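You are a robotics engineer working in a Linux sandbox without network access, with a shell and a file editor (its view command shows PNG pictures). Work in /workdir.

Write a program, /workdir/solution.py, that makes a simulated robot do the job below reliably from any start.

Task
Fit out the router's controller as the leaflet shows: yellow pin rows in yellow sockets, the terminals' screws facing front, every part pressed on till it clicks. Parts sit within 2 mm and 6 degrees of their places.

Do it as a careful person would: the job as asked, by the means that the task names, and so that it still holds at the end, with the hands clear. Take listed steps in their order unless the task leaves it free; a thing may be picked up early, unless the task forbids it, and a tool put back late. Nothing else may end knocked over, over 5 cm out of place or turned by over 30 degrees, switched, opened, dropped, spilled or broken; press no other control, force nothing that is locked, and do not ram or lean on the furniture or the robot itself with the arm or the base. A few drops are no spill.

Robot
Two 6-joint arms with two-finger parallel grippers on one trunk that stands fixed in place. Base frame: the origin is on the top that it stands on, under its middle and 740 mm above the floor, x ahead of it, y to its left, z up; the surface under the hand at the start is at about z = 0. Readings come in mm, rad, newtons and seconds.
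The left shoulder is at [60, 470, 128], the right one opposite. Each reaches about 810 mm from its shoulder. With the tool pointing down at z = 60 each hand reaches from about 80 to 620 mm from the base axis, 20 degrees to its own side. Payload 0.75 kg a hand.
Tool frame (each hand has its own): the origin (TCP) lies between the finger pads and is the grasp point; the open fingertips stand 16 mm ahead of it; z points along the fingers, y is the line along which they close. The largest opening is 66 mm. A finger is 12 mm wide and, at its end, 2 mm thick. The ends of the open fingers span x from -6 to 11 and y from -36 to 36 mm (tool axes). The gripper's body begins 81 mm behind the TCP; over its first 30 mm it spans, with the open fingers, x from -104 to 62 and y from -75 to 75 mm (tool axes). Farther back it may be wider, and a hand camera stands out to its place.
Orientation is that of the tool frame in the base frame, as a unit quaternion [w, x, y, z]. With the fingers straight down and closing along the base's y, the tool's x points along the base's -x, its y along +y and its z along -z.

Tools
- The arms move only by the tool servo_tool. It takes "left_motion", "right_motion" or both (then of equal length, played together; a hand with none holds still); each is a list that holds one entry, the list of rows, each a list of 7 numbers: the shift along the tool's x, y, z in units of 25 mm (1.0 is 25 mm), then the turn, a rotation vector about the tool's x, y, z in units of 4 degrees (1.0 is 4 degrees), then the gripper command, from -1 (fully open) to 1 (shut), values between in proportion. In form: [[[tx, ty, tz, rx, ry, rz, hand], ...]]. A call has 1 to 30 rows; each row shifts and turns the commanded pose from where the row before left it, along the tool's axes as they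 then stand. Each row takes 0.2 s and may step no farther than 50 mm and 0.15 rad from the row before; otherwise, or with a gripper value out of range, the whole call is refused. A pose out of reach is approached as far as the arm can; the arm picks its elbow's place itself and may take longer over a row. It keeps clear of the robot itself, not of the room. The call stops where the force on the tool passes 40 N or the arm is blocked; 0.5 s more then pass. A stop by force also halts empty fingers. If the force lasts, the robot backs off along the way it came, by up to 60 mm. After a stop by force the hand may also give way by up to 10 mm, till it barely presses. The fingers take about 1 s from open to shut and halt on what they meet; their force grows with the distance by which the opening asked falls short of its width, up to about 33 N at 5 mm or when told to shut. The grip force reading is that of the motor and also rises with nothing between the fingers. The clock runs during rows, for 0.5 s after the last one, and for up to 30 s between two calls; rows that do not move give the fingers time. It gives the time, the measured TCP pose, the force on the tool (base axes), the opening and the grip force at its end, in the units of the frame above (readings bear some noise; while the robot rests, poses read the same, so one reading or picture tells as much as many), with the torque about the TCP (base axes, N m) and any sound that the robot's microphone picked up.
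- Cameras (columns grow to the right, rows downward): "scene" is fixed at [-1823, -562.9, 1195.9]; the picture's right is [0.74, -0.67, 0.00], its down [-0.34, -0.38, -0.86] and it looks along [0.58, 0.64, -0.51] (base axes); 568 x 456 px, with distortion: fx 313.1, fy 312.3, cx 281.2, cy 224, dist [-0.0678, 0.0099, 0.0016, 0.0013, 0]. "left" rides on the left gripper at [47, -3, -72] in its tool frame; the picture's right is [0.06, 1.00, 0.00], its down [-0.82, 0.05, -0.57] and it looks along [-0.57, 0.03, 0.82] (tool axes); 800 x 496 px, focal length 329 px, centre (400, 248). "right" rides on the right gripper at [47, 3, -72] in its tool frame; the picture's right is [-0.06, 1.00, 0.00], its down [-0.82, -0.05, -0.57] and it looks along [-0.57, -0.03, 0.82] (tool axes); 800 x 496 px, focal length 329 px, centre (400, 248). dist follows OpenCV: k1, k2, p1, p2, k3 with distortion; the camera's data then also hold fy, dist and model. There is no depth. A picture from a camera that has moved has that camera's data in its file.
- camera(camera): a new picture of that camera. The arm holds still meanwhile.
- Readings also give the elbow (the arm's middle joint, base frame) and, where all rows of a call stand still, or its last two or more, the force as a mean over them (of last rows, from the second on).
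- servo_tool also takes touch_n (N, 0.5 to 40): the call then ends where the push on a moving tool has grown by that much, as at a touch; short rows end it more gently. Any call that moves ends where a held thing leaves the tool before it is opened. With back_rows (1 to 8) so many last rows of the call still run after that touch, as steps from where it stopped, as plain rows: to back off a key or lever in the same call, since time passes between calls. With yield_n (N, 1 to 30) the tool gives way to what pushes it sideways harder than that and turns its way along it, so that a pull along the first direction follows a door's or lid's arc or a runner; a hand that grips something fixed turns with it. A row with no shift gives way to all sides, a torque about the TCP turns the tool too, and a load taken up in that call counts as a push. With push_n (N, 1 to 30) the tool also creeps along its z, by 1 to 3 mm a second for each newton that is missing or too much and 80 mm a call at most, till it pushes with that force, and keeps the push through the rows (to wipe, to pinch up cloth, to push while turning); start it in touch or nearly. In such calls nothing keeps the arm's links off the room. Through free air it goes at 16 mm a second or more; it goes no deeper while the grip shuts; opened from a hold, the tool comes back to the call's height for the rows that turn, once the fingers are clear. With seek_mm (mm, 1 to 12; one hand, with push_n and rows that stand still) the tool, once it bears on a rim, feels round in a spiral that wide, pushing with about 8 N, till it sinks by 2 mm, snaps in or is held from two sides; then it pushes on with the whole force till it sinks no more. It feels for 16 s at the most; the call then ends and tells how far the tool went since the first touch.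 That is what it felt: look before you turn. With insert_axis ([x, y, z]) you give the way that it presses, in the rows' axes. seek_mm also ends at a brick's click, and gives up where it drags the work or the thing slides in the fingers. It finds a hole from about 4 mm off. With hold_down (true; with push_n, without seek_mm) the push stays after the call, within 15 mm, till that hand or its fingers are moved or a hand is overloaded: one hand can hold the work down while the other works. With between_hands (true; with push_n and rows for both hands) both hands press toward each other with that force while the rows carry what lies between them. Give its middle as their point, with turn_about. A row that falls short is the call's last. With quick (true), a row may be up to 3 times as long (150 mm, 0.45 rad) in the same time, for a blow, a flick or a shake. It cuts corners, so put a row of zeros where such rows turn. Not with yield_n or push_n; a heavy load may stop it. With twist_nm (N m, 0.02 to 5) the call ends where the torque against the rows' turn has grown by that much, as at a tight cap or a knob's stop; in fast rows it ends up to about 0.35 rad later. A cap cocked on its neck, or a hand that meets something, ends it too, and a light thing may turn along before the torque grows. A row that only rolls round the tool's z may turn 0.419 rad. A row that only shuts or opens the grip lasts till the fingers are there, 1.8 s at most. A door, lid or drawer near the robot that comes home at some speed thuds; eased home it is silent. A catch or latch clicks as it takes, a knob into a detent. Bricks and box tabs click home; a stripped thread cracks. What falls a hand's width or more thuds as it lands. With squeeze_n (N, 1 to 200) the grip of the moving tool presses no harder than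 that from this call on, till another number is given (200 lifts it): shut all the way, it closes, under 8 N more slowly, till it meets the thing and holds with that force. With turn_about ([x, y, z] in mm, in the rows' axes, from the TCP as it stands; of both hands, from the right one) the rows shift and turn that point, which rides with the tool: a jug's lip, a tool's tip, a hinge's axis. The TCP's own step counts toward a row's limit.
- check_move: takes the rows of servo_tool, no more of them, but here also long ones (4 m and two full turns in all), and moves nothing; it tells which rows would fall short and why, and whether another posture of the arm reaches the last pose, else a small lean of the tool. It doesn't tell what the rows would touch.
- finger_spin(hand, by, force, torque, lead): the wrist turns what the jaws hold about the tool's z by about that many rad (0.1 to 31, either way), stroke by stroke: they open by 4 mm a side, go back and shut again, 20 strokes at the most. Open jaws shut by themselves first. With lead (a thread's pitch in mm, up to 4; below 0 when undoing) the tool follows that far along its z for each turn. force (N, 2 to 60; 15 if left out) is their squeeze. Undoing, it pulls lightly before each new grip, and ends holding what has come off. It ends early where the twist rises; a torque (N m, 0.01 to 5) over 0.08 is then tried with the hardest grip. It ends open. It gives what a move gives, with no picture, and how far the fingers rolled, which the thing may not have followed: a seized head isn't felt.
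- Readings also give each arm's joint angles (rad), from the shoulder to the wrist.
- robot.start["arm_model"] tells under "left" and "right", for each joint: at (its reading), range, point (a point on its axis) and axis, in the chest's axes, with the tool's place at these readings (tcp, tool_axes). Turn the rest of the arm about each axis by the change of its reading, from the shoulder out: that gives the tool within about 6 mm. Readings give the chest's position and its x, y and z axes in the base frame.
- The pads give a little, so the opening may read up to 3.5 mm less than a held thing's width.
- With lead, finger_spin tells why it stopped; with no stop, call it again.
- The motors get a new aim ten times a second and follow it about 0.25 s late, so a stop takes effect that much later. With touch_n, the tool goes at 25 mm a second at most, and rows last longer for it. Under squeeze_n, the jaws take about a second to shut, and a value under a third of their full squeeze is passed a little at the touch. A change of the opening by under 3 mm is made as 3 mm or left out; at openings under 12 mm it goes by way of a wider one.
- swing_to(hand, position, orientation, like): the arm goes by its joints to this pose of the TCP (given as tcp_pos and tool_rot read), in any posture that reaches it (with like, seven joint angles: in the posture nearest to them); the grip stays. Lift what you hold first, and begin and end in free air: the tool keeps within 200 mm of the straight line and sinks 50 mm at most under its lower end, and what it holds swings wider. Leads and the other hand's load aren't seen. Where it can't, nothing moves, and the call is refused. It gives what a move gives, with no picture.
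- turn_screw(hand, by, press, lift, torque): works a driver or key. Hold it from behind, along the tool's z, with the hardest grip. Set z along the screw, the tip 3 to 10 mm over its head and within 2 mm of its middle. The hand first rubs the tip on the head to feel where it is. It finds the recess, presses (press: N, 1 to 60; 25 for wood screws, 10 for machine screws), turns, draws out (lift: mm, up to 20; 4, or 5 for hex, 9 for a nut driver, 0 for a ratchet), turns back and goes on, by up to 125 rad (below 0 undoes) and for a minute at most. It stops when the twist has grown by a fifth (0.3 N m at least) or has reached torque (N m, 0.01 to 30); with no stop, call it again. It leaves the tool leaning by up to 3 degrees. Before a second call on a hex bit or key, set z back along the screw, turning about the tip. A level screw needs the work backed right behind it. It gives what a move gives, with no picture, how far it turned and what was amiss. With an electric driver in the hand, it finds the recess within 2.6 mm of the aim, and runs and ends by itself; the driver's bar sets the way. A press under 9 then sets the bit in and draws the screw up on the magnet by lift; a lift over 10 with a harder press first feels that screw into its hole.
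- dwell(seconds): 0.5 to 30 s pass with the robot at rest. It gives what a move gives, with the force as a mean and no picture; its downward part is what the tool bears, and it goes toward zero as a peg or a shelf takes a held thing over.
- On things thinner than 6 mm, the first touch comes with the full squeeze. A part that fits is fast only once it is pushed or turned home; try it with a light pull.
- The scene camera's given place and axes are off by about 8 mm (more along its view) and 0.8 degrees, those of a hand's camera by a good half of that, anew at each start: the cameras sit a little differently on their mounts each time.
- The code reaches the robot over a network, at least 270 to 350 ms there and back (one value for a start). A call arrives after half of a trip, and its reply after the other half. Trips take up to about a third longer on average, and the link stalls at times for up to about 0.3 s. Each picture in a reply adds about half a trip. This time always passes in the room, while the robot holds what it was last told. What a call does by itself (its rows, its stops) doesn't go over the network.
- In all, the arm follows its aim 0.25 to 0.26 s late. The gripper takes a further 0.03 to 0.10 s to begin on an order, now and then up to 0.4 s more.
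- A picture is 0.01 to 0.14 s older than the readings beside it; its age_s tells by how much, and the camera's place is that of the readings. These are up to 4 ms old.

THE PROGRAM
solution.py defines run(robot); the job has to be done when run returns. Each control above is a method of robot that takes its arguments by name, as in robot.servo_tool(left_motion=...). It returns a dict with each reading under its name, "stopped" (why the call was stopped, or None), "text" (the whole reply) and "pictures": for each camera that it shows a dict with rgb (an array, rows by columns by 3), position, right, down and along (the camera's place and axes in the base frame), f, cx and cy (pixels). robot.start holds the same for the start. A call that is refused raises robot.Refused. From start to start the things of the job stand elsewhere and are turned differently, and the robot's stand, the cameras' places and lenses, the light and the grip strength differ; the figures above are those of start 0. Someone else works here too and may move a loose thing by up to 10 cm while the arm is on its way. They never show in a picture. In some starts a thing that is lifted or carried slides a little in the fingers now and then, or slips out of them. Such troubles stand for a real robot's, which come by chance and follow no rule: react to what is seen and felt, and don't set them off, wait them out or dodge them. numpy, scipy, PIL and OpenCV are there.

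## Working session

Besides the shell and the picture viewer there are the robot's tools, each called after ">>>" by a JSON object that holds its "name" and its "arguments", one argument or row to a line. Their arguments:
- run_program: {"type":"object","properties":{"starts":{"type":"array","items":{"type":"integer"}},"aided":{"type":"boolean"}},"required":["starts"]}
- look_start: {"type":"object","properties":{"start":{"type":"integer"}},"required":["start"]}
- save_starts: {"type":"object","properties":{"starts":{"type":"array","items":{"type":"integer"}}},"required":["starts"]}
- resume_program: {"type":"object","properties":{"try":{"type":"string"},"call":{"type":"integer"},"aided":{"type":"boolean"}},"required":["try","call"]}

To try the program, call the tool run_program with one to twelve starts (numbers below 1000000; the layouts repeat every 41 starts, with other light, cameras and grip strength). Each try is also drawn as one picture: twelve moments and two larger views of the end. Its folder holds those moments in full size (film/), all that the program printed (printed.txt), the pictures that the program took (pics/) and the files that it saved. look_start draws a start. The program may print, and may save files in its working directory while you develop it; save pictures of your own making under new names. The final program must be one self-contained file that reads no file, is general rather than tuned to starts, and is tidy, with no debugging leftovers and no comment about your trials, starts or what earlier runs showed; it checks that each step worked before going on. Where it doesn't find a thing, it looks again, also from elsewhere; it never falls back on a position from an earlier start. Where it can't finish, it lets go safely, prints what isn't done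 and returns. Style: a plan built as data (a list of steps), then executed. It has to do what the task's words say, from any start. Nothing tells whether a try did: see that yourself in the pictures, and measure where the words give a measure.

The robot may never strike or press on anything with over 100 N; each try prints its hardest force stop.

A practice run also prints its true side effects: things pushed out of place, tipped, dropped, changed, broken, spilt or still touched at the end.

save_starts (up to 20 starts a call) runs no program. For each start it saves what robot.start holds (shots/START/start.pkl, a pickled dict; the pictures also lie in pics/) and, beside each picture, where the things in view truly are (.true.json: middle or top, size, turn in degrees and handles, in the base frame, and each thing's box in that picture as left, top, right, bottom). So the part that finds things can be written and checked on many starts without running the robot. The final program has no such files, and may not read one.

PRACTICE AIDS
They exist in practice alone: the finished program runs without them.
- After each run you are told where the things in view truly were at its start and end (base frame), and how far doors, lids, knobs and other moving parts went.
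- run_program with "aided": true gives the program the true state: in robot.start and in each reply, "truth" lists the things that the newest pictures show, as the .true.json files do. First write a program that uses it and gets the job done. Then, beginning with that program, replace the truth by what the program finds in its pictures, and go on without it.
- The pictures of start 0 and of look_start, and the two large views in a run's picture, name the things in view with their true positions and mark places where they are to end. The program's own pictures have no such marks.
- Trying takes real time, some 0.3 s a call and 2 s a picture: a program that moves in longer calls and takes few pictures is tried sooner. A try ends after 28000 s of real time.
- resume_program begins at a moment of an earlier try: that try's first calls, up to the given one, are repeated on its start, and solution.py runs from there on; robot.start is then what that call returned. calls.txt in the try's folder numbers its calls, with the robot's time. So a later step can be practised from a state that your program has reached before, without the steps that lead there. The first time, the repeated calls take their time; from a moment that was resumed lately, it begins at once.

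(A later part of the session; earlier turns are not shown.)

View /tmp/v/a.png

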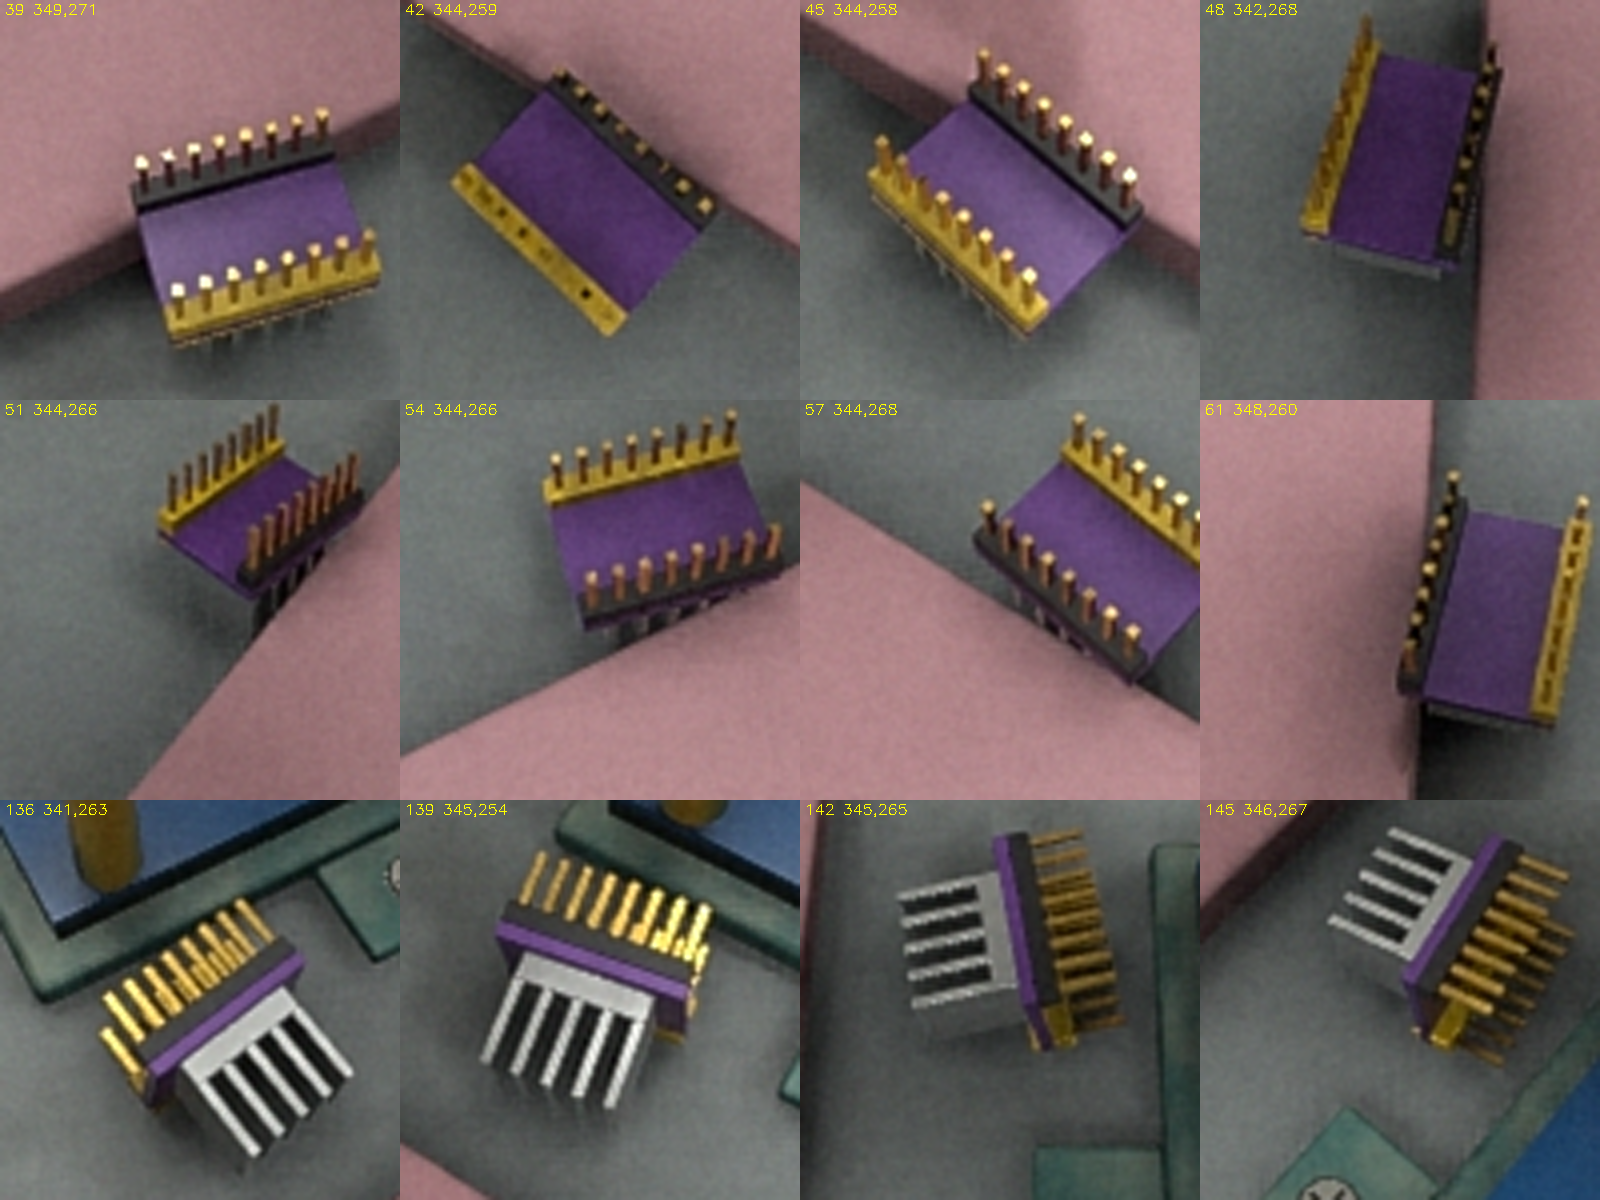

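View /tmp/v/b.png

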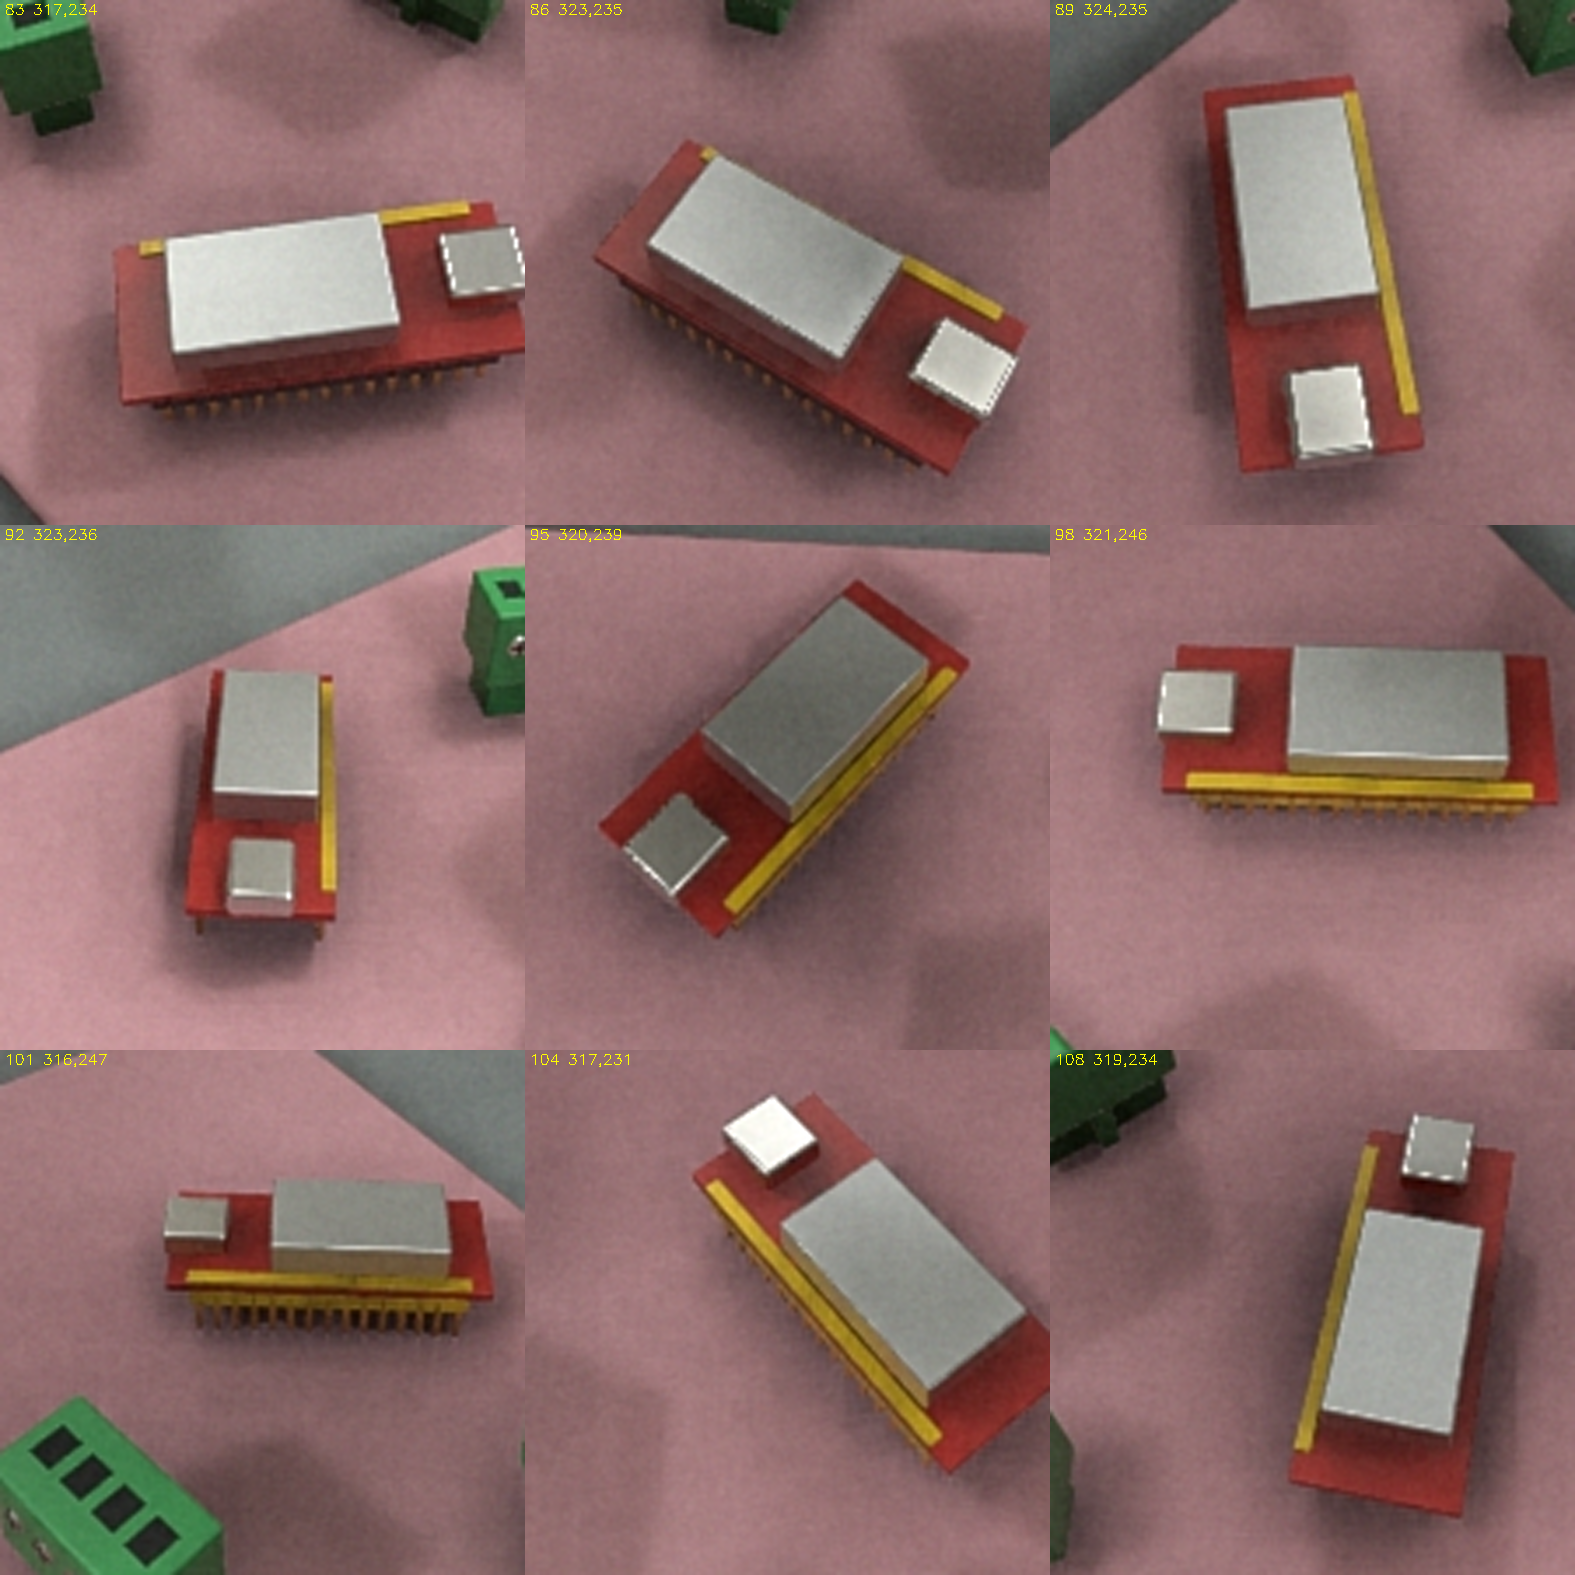

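View /tmp/v/c.png

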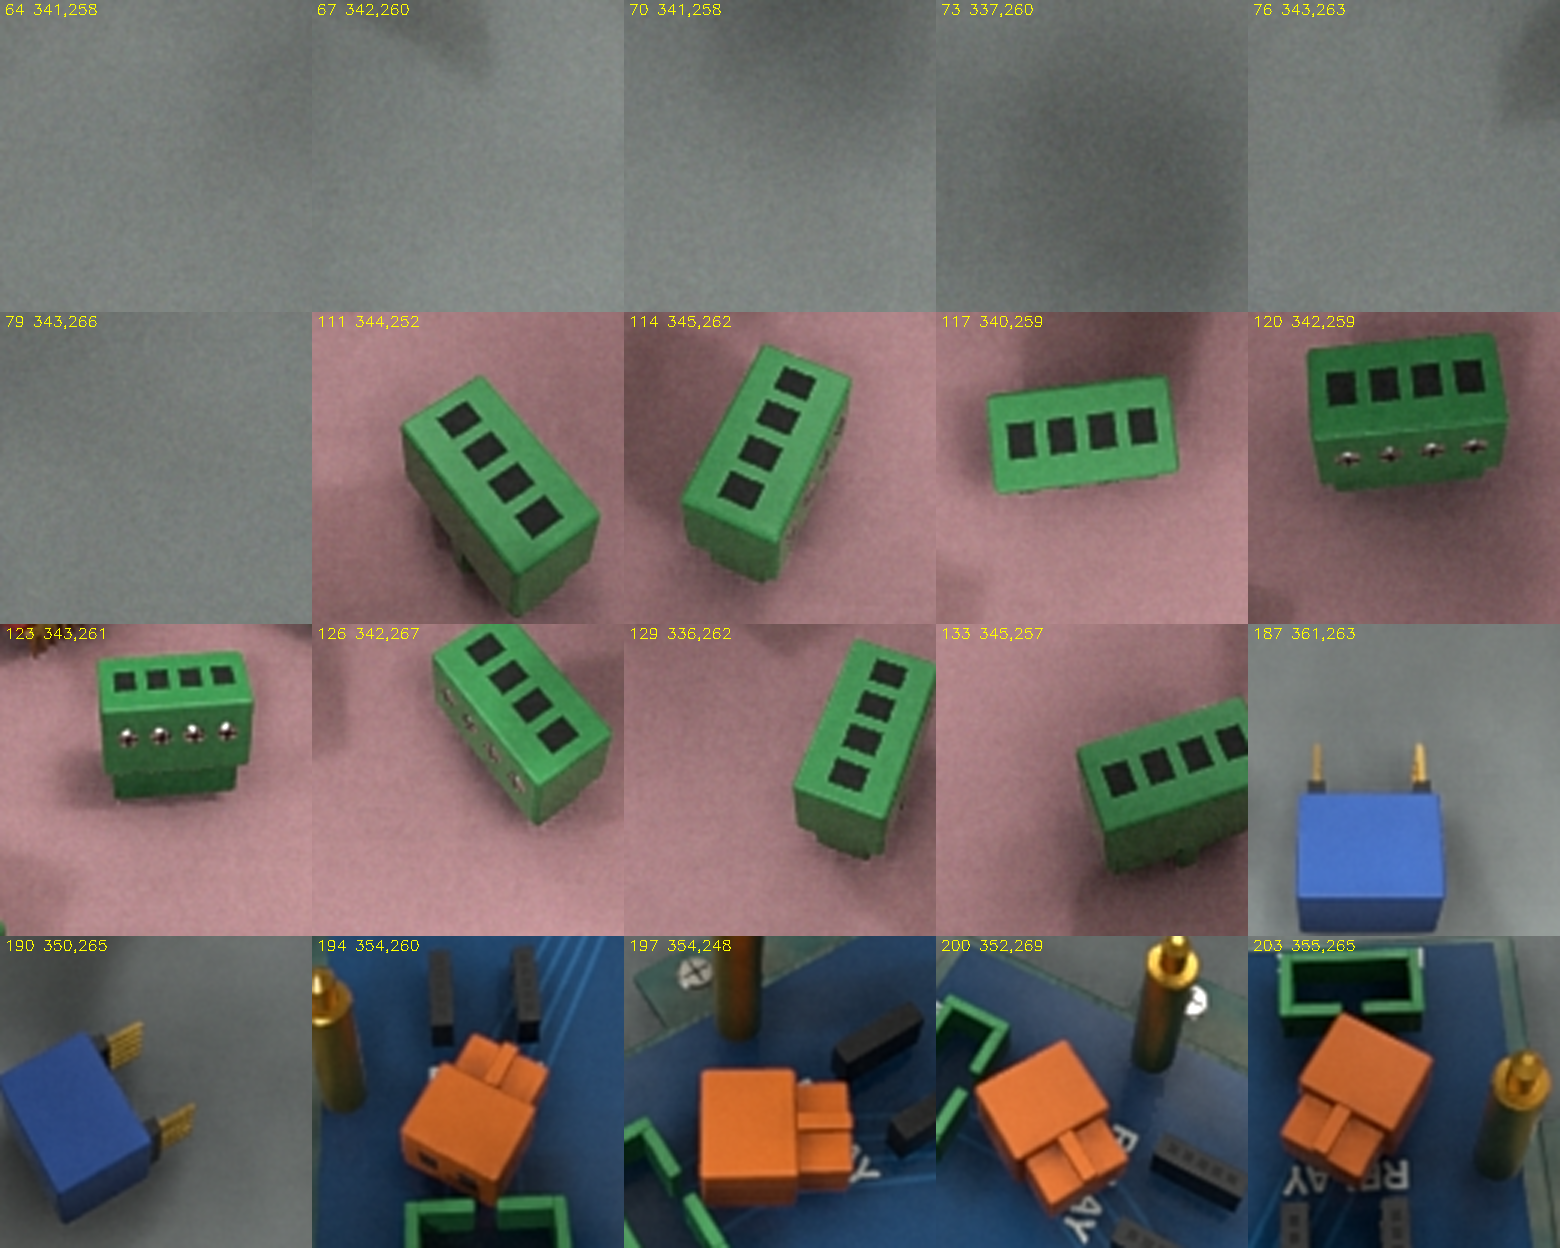

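View /tmp/v/d.png

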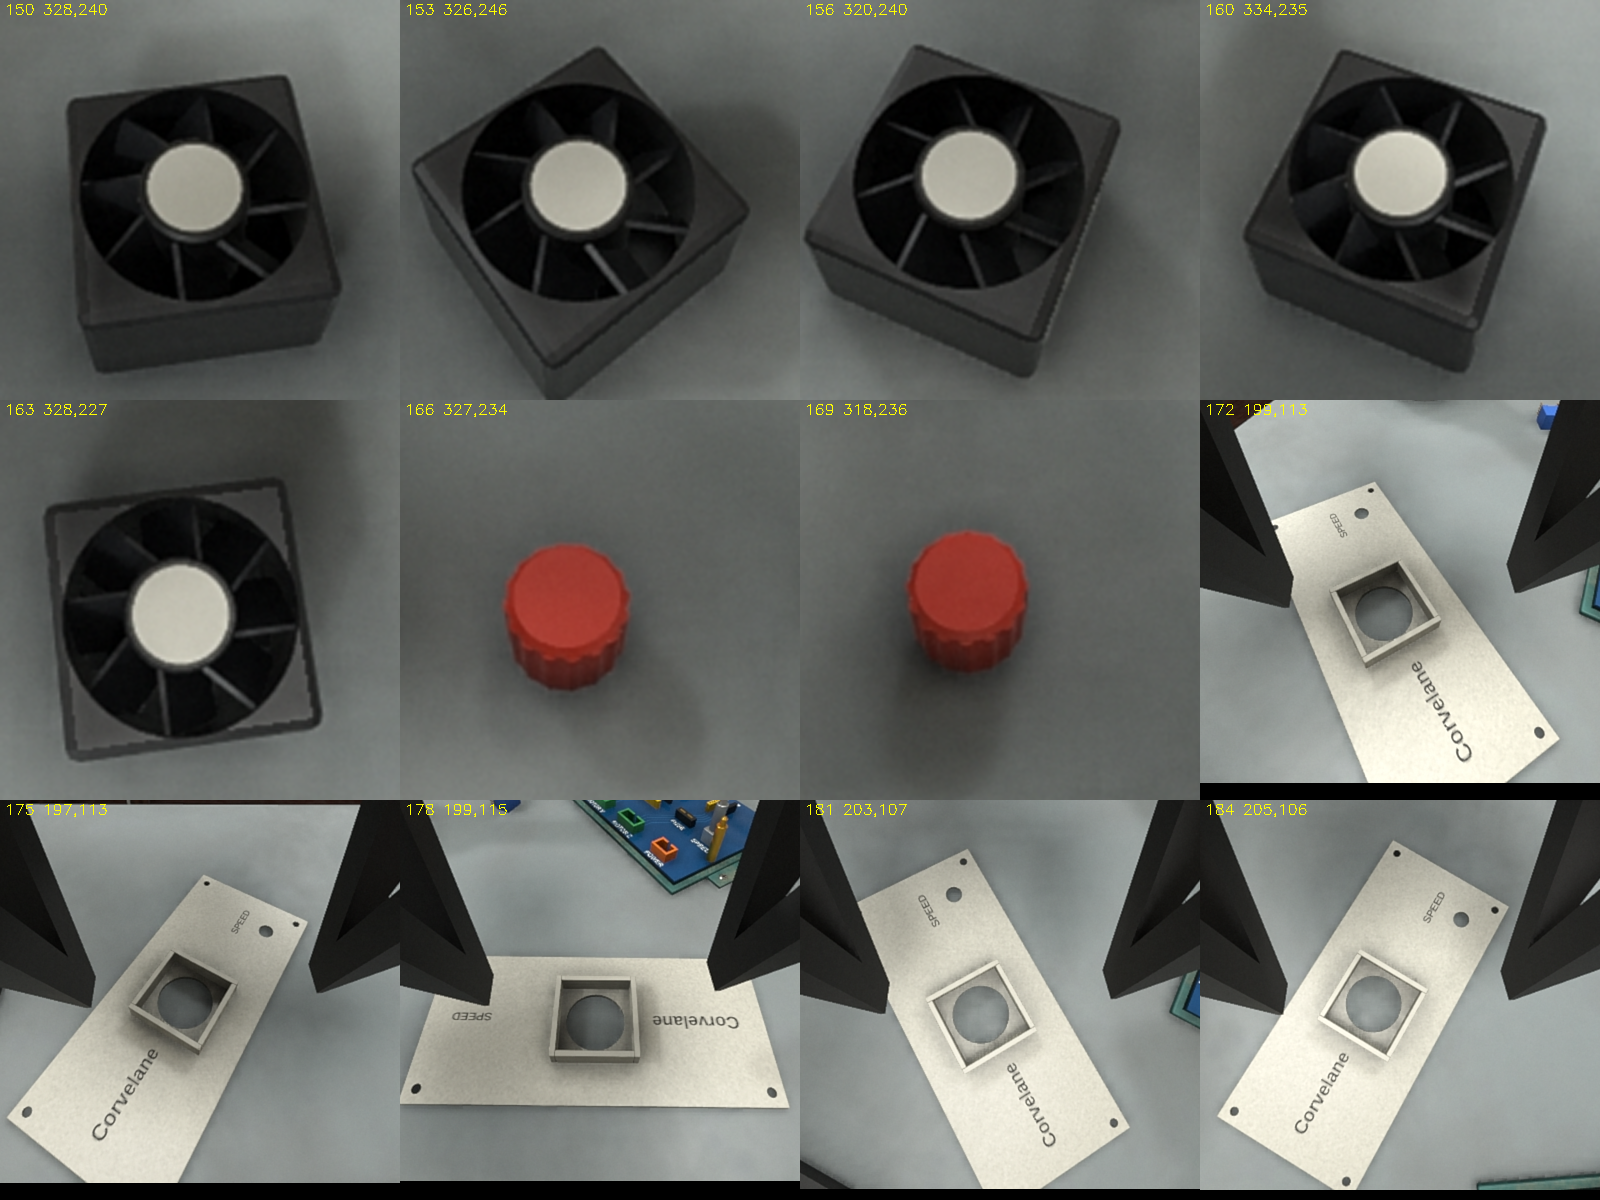

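```bash
cd /workdir; ls; ls dev runs; cat dev/base0.py; cat dev/geo.py
```

```text
dev
pics
runs
shots
solution.py
start0
dev:
base0.py
bmodel.py
board1.pkl
board2.pkl
geo.py
kin.py
lv.py
t1.py
t2.py
t3.py
t4.py
t5.py
t6.py
t7.py
v.py

runs:
002_start1
003_start1
004_start1
005_start1
006_start1
import numpy as np, time, pickle
from scipy.spatial.transform import Rotation as Rot
def qR(q): return Rot.from_quat([q[1],q[2],q[3],q[0]]).as_matrix()
def Rq(R):
    q=Rot.from_matrix(R).as_quat(); return [float(q[3]),float(q[0]),float(q[1]),float(q[2])]
def rz(a): return Rot.from_euler('z',a,degrees=True).as_matrix()
def ry(a): return Rot.from_euler('y',a,degrees=True).as_matrix()
def rx(a): return Rot.from_euler('x',a,degrees=True).as_matrix()
DOWN=np.diag([-1.,1,-1])
LOG=[]
def strip(o): return {k:v for k,v in o.items() if k not in('pictures',)}
class Arm:
    def __init__(s,robot,side):
        s.r=robot; s.side=side; s.last=robot.start
        s.p=np.array(robot.start[side+'_tcp_pos'],float); s.R=qR(robot.start[side+'_tool_rot']); s.g=-1
    def rows(s,p,R,g=None,step=45,ang=0.14):
        g=s.g if g is None else g
        p=np.array(p,float); rv=Rot.from_matrix(s.R.T@R).as_rotvec()
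        n=int(max(1,np.ceil(np.linalg.norm(p-s.p)/step),np.ceil(np.linalg.norm(rv)/ang)))
        rows=[];Rc=s.R.copy();d=(p-s.p)/n
        for i in range(n):
            rows.append([*(Rc.T@d/25),*(rv/n/np.radians(4)),g]); Rc=Rc@Rot.from_rotvec(rv/n).as_matrix()
        return [[float(x) for x in r] for r in rows]
    def go(s,p,R,g=None,wait=0,step=45,**k):
        rows=s.rows(p,R,g,step); rows+=[[0.]*6+[rows[-1][6]]]*wait
        while rows:
            t=time.time()
            o=s.r.servo_tool(**{s.side+'_motion':[rows[:30]]},**k); rows=rows[30:]
            if o['stopped']: break
        s.p=np.array(p,float);s.R=R
        if g is not None: s.g=g
        s.last=o
        mp=np.array(o[s.side+'_tcp_pos']);mR=qR(o[s.side+'_tool_rot'])
        LOG.append(dict(kind='move',side=s.side,p=s.p,R=s.R,o=strip(o)))
        print(s.side,'t',o['time'],'cmd',np.round(s.p,1),'err',np.round(mp-s.p,1),np.round(np.degrees(Rot.from_matrix(mR@R.T).as_rotvec()),2),'F',o[s.side+'_force'],o['stopped'],round(time.time()-t,2))
        if o['stopped'] and 'measured' in o['stopped']: s.p,s.R=mp,mR
        return o
    def pic(s,tag=''):
        t=time.time();o=s.r.camera(camera=s.side)
        LOG.append(dict(kind='pic',side=s.side,tag=tag,pic=o['pictures'][s.side],last=strip(s.last),truth=o.get('truth'),p=s.p,R=s.R))
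        print('pic',len(LOG)-1,tag,round(time.time()-t,2))
def save(): pickle.dump(LOG,open('log.pkl','wb'))
CAMP=np.array([47,0,-72.])
def aim(arm,target,yaw,tilt,dist,roll=0,back=25,**k):
    "put target on a ray `back` degrees from the tool's z, at dist from the camera"
    R=rz(yaw)@ry(-tilt)@rx(roll)@DOWN
    d=R@np.array([-np.sin(np.radians(back)),0,np.cos(np.radians(back))])
    p=np.array(target,float)-d*dist-R@CAMP
    return arm.go(p,R,**k)
import numpy as np, cv2, pickle
from scipy.spatial.transform import Rotation as Rot
np.set_printoptions(precision=2,suppress=True,linewidth=220)
def rv(v): return cv2.Rodrigues(np.asarray(v,float))[0]
def lg(R): return Rot.from_matrix(R[:3,:3]).as_rotvec()
def T_(R=None,p=(0,0,0)):
    T=np.eye(4)
    if R is not None: T[:3,:3]=R[:3,:3]
    T[:3,3]=p; return T
def inv(T): return T_(T[:3,:3].T,-T[:3,:3].T@T[:3,3])
def ex(x): return T_(rv(x[3:6]),x[:3])
def ap(T,P): return P@T[:3,:3].T+T[:3,3]
def rz(a): return rv([0,0,np.radians(a)])
def ry(a): return rv([0,np.radians(a),0])
def rx(a): return rv([np.radians(a),0,0])
def qR(q): return Rot.from_quat([q[1],q[2],q[3],q[0]]).as_matrix()
def d6(T): return np.r_[T[:3,3],np.degrees(lg(T))]
F,CX,CY=329.2,399.5,247.5
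def camT(p):
    R=np.array([-np.array(p['right']),-np.array(p['down']),p['along']]).T
    u,_,vt=np.linalg.svd(R); return T_(u@vt,p['position'])
def proj(Pc): return Pc[...,:2]/Pc[...,2:]*F+[CX,CY]
def rays(uv): return np.concatenate([(uv-[CX,CY])/F,np.ones(uv.shape[:-1]+(1,))],-1)
def box(m,x0,x1,y0,y1,z0,z1): return (m,0,(x0+x1)/2,(y0+y1)/2,(z0+z1)/2,abs(x1-x0)/2,abs(y1-y0)/2,abs(z1-z0)/2)
def cbox(m,x,y,sx,sy,z0,z1): return (m,0,x,y,(z0+z1)/2,sx/2,sy/2,abs(z1-z0)/2)
def cyl(m,x,y,r,z0,z1): return (m,1,x,y,(z0+z1)/2,r,r,abs(z1-z0)/2)
class Shape:
    def __init__(s,prims):
        s.mat=[p[0] for p in prims]; a=np.array([p[1:] for p in prims],float)
        s.round=a[:,0]>0; s.c=a[:,1:4]; s.h=a[:,4:7]
        names=sorted(set(s.mat)); s.mi=np.array([names.index(m) for m in s.mat]+[-1])
    def cast(s,o,d):
        d=np.where(np.abs(d)<1e-9,1e-9,d).astype(np.float32); c=(s.c-o).astype(np.float32);h=s.h.astype(np.float32)
        near=[];far=[]
        for k in range(3):
            iv=1/d[:,k:k+1]; m=c[:,k]*iv; e=h[:,k]*np.abs(iv); near.append(m-e);far.append(m+e)
        r=s.round
        if r.any():
            a=(d[:,:2]**2).sum(1,keepdims=True); b=d[:,:2]@c[r,:2].T/a
            cr=d[:,:1]*c[r,1]-d[:,1:2]*c[r,0]
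            q=(h[r,0]**2-cr**2/a)/a; e=np.sign(q)*np.sqrt(np.abs(q))
            near[0][:,r]=near[1][:,r]=b-e; far[0][:,r]=far[1][:,r]=b+e
        tn=np.maximum(np.maximum(near[0],near[1]),near[2]); tf=np.minimum(np.minimum(far[0],far[1]),far[2])
        tn[(tn>tf)|(tn<0)]=np.inf
        i=tn.argmin(1); n=np.arange(len(d)); t=tn[n,i]
        face=np.where(near[2][n,i]==t,2,np.where(near[0][n,i]==t,0,1))
        return t,np.where(np.isfinite(t),i,-1),face
    def samples(s,o,step):
        I=[];U=[];D=[]
        for i,(c,h,r) in enumerate(zip(s.c,s.h,s.round)):
            def line(u,k):
                n=int(np.clip((2*h[k]-.6)/step,0,24))
                if n==0: return
                u=np.tile(np.array(u,float),(n,1)); u[:,k]=((np.arange(n)+.5)/n*2-1)*(1-.3/h[k])
                I.append(np.full(n,i));U.append(u);D.append(np.tile(np.eye(3)[k],(n,1)))
            if r:
                n=int(np.clip(6.3*h[0]/step,8,40)); a=np.arange(n)/n*2*np.pi
                for z in (-1,1):
                    I.append(np.full(n,i));U.append(np.c_[np.cos(a),np.sin(a),np.full(n,z)]);D.append(np.c_[-np.sin(a),np.cos(a),np.zeros(n)])
                v=(o-c)[:2]; L=np.linalg.norm(v)
                if L>h[0]:
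                    for sg in (-1,1):
                        b=np.arctan2(v[1],v[0])+sg*np.arccos(h[0]/L); line([np.cos(b),np.sin(b),0],2)
            else:
                for k in range(3):
                    for a in (-1,1):
                        for b in (-1,1):
                            u=np.zeros(3);u[(k+1)%3]=a;u[(k+2)%3]=b
                            if a*(o-c)[(k+1)%3]>h[(k+1)%3] or b*(o-c)[(k+2)%3]>h[(k+2)%3]: line(u,k)
        return np.concatenate(I),np.concatenate(U),np.concatenate(D)
    def pts(s,I,U): return s.c[I]+s.h[I]*U
    def edges(s,Tco,step,mask=None,clear=2.0):
        "visible edge samples seen from a camera; Tco: object in camera frame"
        To=inv(Tco); o=To[:3,3]
        I,U,D=s.samples(o,step); P=s.pts(I,U); Pc=ap(Tco,P); uv=proj(Pc)
        ok=(Pc[:,2]>20)&(uv[:,0]>6)&(uv[:,0]<793)&(uv[:,1]>6)&(uv[:,1]<489)
        if mask is not None: ok[ok]=~mask[uv[ok,1].astype(int),uv[ok,0].astype(int)]
        I,U,D,P,Pc,uv=I[ok],U[ok],D[ok],P[ok],Pc[ok],uv[ok]
        t=proj(ap(Tco,P+.1*D))-uv; L=np.linalg.norm(t,axis=1,keepdims=True); t/=L; n=np.c_[-t[:,1],t[:,0]]
        ok=L[:,0]*Pc[:,2]/F>.025
        tt,_,_=s.cast(o,rays(uv)@To[:3,:3].T); ok&=tt>Pc[:,2]-.4
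        I,U,P,Pc,uv,n=I[ok],U[ok],P[ok],Pc[ok],uv[ok],n[ok]
        H=[s.cast(o,rays(uv+k*n)@To[:3,:3].T) for k in (-clear,-.3,.3,clear)]
        def same(a,b,tol):
            with np.errstate(invalid='ignore'): return (s.mi[a[1]]==s.mi[b[1]])&((a[1]<0)|((a[2]==b[2])&(np.abs(a[0]-b[0])<tol)))
        ok=~same(H[1],H[2],1.5)&same(H[0],H[1],8)&same(H[2],H[3],8)&((H[1][1]==I)|(H[2][1]==I))
        return dict(I=I[ok],U=U[ok],P=P[ok],uv=uv[ok],n=n[ok],a=H[1][1][ok],b=H[2][1][ok])
def upright(p): return np.ascontiguousarray(p['rgb'][::-1,::-1])
def search(im,e,rng,sig=None):
    ts=np.arange(-rng-1,rng+1.01,.5); n=e['n']; t=np.c_[n[:,1],-n[:,0]]
    g=e['uv'][:,None]+ts[None,:,None]*n[:,None]
    pr=sum(cv2.remap(im,*np.moveaxis((g+k*t[:,None]).astype(np.float32),2,0),cv2.INTER_CUBIC) for k in (-1,0,1))/3
    d=np.linalg.norm(pr[:,2:]-pr[:,:-2],axis=2); tt=ts[1:-1]
    pk=(d[:,1:-1]>=d[:,2:])&(d[:,1:-1]>d[:,:-2])
    sc=np.where(pk,np.minimum(d[:,1:-1],40)**.5*np.exp(-.5*(tt[1:-1]/(sig or rng*.7))**2),0)
    j=sc.argmax(1)+1; r=np.arange(len(j)); a,b,c=d[r,j-1],d[r,j],d[r,j+1]
    off=tt[j]+.25*(a-c)/np.minimum(a-2*b+c,-1e-6)
    w=np.clip((b-4)/12,0,1)*(sc.max(1)>0)
    return np.where(w>0,off,0),w
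def jac(Pc,n):
    "d(normal offset)/d(camera-frame point)"
    z=Pc[:,2]; return np.c_[n[:,0]*F/z,n[:,1]*F/z,-F*(n*Pc[:,:2]).sum(1)/z**2]
def fit(im,shape,Tco,step,mask,rngs=(8,6,4,3,2,2)):
    for rng in rngs:
        e=shape.edges(Tco,step,mask); off,w=search(im,e,rng); tgt=e['uv']+off[:,None]*e['n']
        for it in range(4):
            Pc=ap(Tco,e['P']); r=((tgt-proj(Pc))*e['n']).sum(1); g=jac(Pc,e['n'])@Tco[:3,:3]
            J=np.c_[g,np.cross(e['P'],g)]; W=w/(1+(r/(rng*.2))**2)
            Tco=Tco@ex(np.linalg.solve(J.T@(J*W[:,None])+np.diag([.01]*3+[30]*3),J.T@(W*r)))
    return Tco,(w*(np.abs(r)<.7)).sum()/len(r),len(r)
def overlay(im,shape,Tco,sc=2,step=.7,crop=None,mask=None):
    o=cv2.resize(np.clip(im,0,255).astype(np.uint8)[:,:,::-1],None,fx=sc,fy=sc,interpolation=cv2.INTER_CUBIC)
    e=shape.edges(Tco,step,mask,clear=.4)
    for u,v in (e['uv']+.5)*sc-.5: cv2.circle(o,(int(round(u)),int(round(v))),0 if sc<4 else 1,(255,0,255),-1)
    if crop:
        lo=np.maximum(e['uv'].min(0)-crop,0)*sc;hi=(e['uv'].max(0)+crop)*sc
        o=o[int(lo[1]):int(hi[1]),int(lo[0]):int(hi[0])]
    return o
def tile(ims,cols):
    H=max(i.shape[0] for i in ims);W=max(i.shape[1] for i in ims)
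    o=np.zeros(((len(ims)+cols-1)//cols*H,cols*W,3),np.uint8)
    for k,i in enumerate(ims): o[k//cols*H:k//cols*H+i.shape[0],k%cols*W:k%cols*W+i.shape[1]]=i
    return o
def bundle(make,par,views,step,rngs=(3,3,2,2,1.5),fixed=(),pw=.3,verbose=True):
    "views: list of [im,Tco,mask]; fits named parameters and each view's pose"
    keys=[k for k in par if k not in fixed]; par=dict(par); p0=dict(par)
    for rng in rngs:
        sh=make(par); obs=[]
        for im,T,mask in views:
            e=sh.edges(T,step,mask); off,w=search(im,e,rng); obs.append((e,e['uv']+off[:,None]*e['n'],w))
        for it in range(3):
            sh=make(par); ds=[make({**par,k:par[k]+.01}) for k in keys]
            n=len(keys); H=np.zeros((n+6*len(views),)*2); b=np.zeros(len(H)); rr=[]
            for vi,((e,tgt,w),v) in enumerate(zip(obs,views)):
                T=v[1];P=sh.pts(e['I'],e['U']);Pc=ap(T,P); r=((tgt-proj(Pc))*e['n']).sum(1); g=jac(Pc,e['n'])@T[:3,:3]
                J=np.c_[np.array([((d.pts(e['I'],e['U'])-P)*g).sum(1)*100 for d in ds]).T,g,np.cross(P,g)]
                W=w/(1+(r/(rng*.2))**2); ix=np.r_[:n,n+6*vi:n+6*vi+6]
                H[np.ix_(ix,ix)]+=J.T@(J*W[:,None]); b[ix]+=J.T@(W*r); rr.append(r[w>.5])
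            H+=np.diag([pw]*n+([.01]*3+[10]*3)*len(views)); b[:n]+=pw*np.array([p0[k]-par[k] for k in keys])
            x=np.linalg.solve(H,b)
            for k,d in zip(keys,x): par[k]+=d
            for vi,v in enumerate(views): v[1]=v[1]@ex(x[n+6*vi:n+6*vi+6])
        rr=np.concatenate(rr)
        if verbose: print('rng',rng,'n',len(rr),'mad',np.median(np.abs(rr)).round(3))
    sd=np.sqrt(np.diag(np.linalg.inv(H)))[:n]
    if verbose: print(', '.join(f'{k}={par[k]:.2f}'+(f'(?{s:.1f})' if s>.3 else '') for k,s in zip(keys,sd)))
    return par
def dark_mask(im):
    "the fingers: big dark regions reaching the picture's top"
    m=(cv2.GaussianBlur(im,(0,0),1.5).max(2)<62)&(np.ptp(cv2.GaussianBlur(im,(0,0),1.5),axis=2)<14)
    m=cv2.morphologyEx(m.astype(np.uint8),cv2.MORPH_OPEN,np.ones((7,7),np.uint8))
    n,l=cv2.connectedComponents(m); keep=np.unique(np.r_[l[0],l[:300,0],l[:300,-1]]); m=np.isin(l,keep[keep>0])
    return cv2.dilate(m.astype(np.uint8),np.ones((11,11),np.uint8))>0
```

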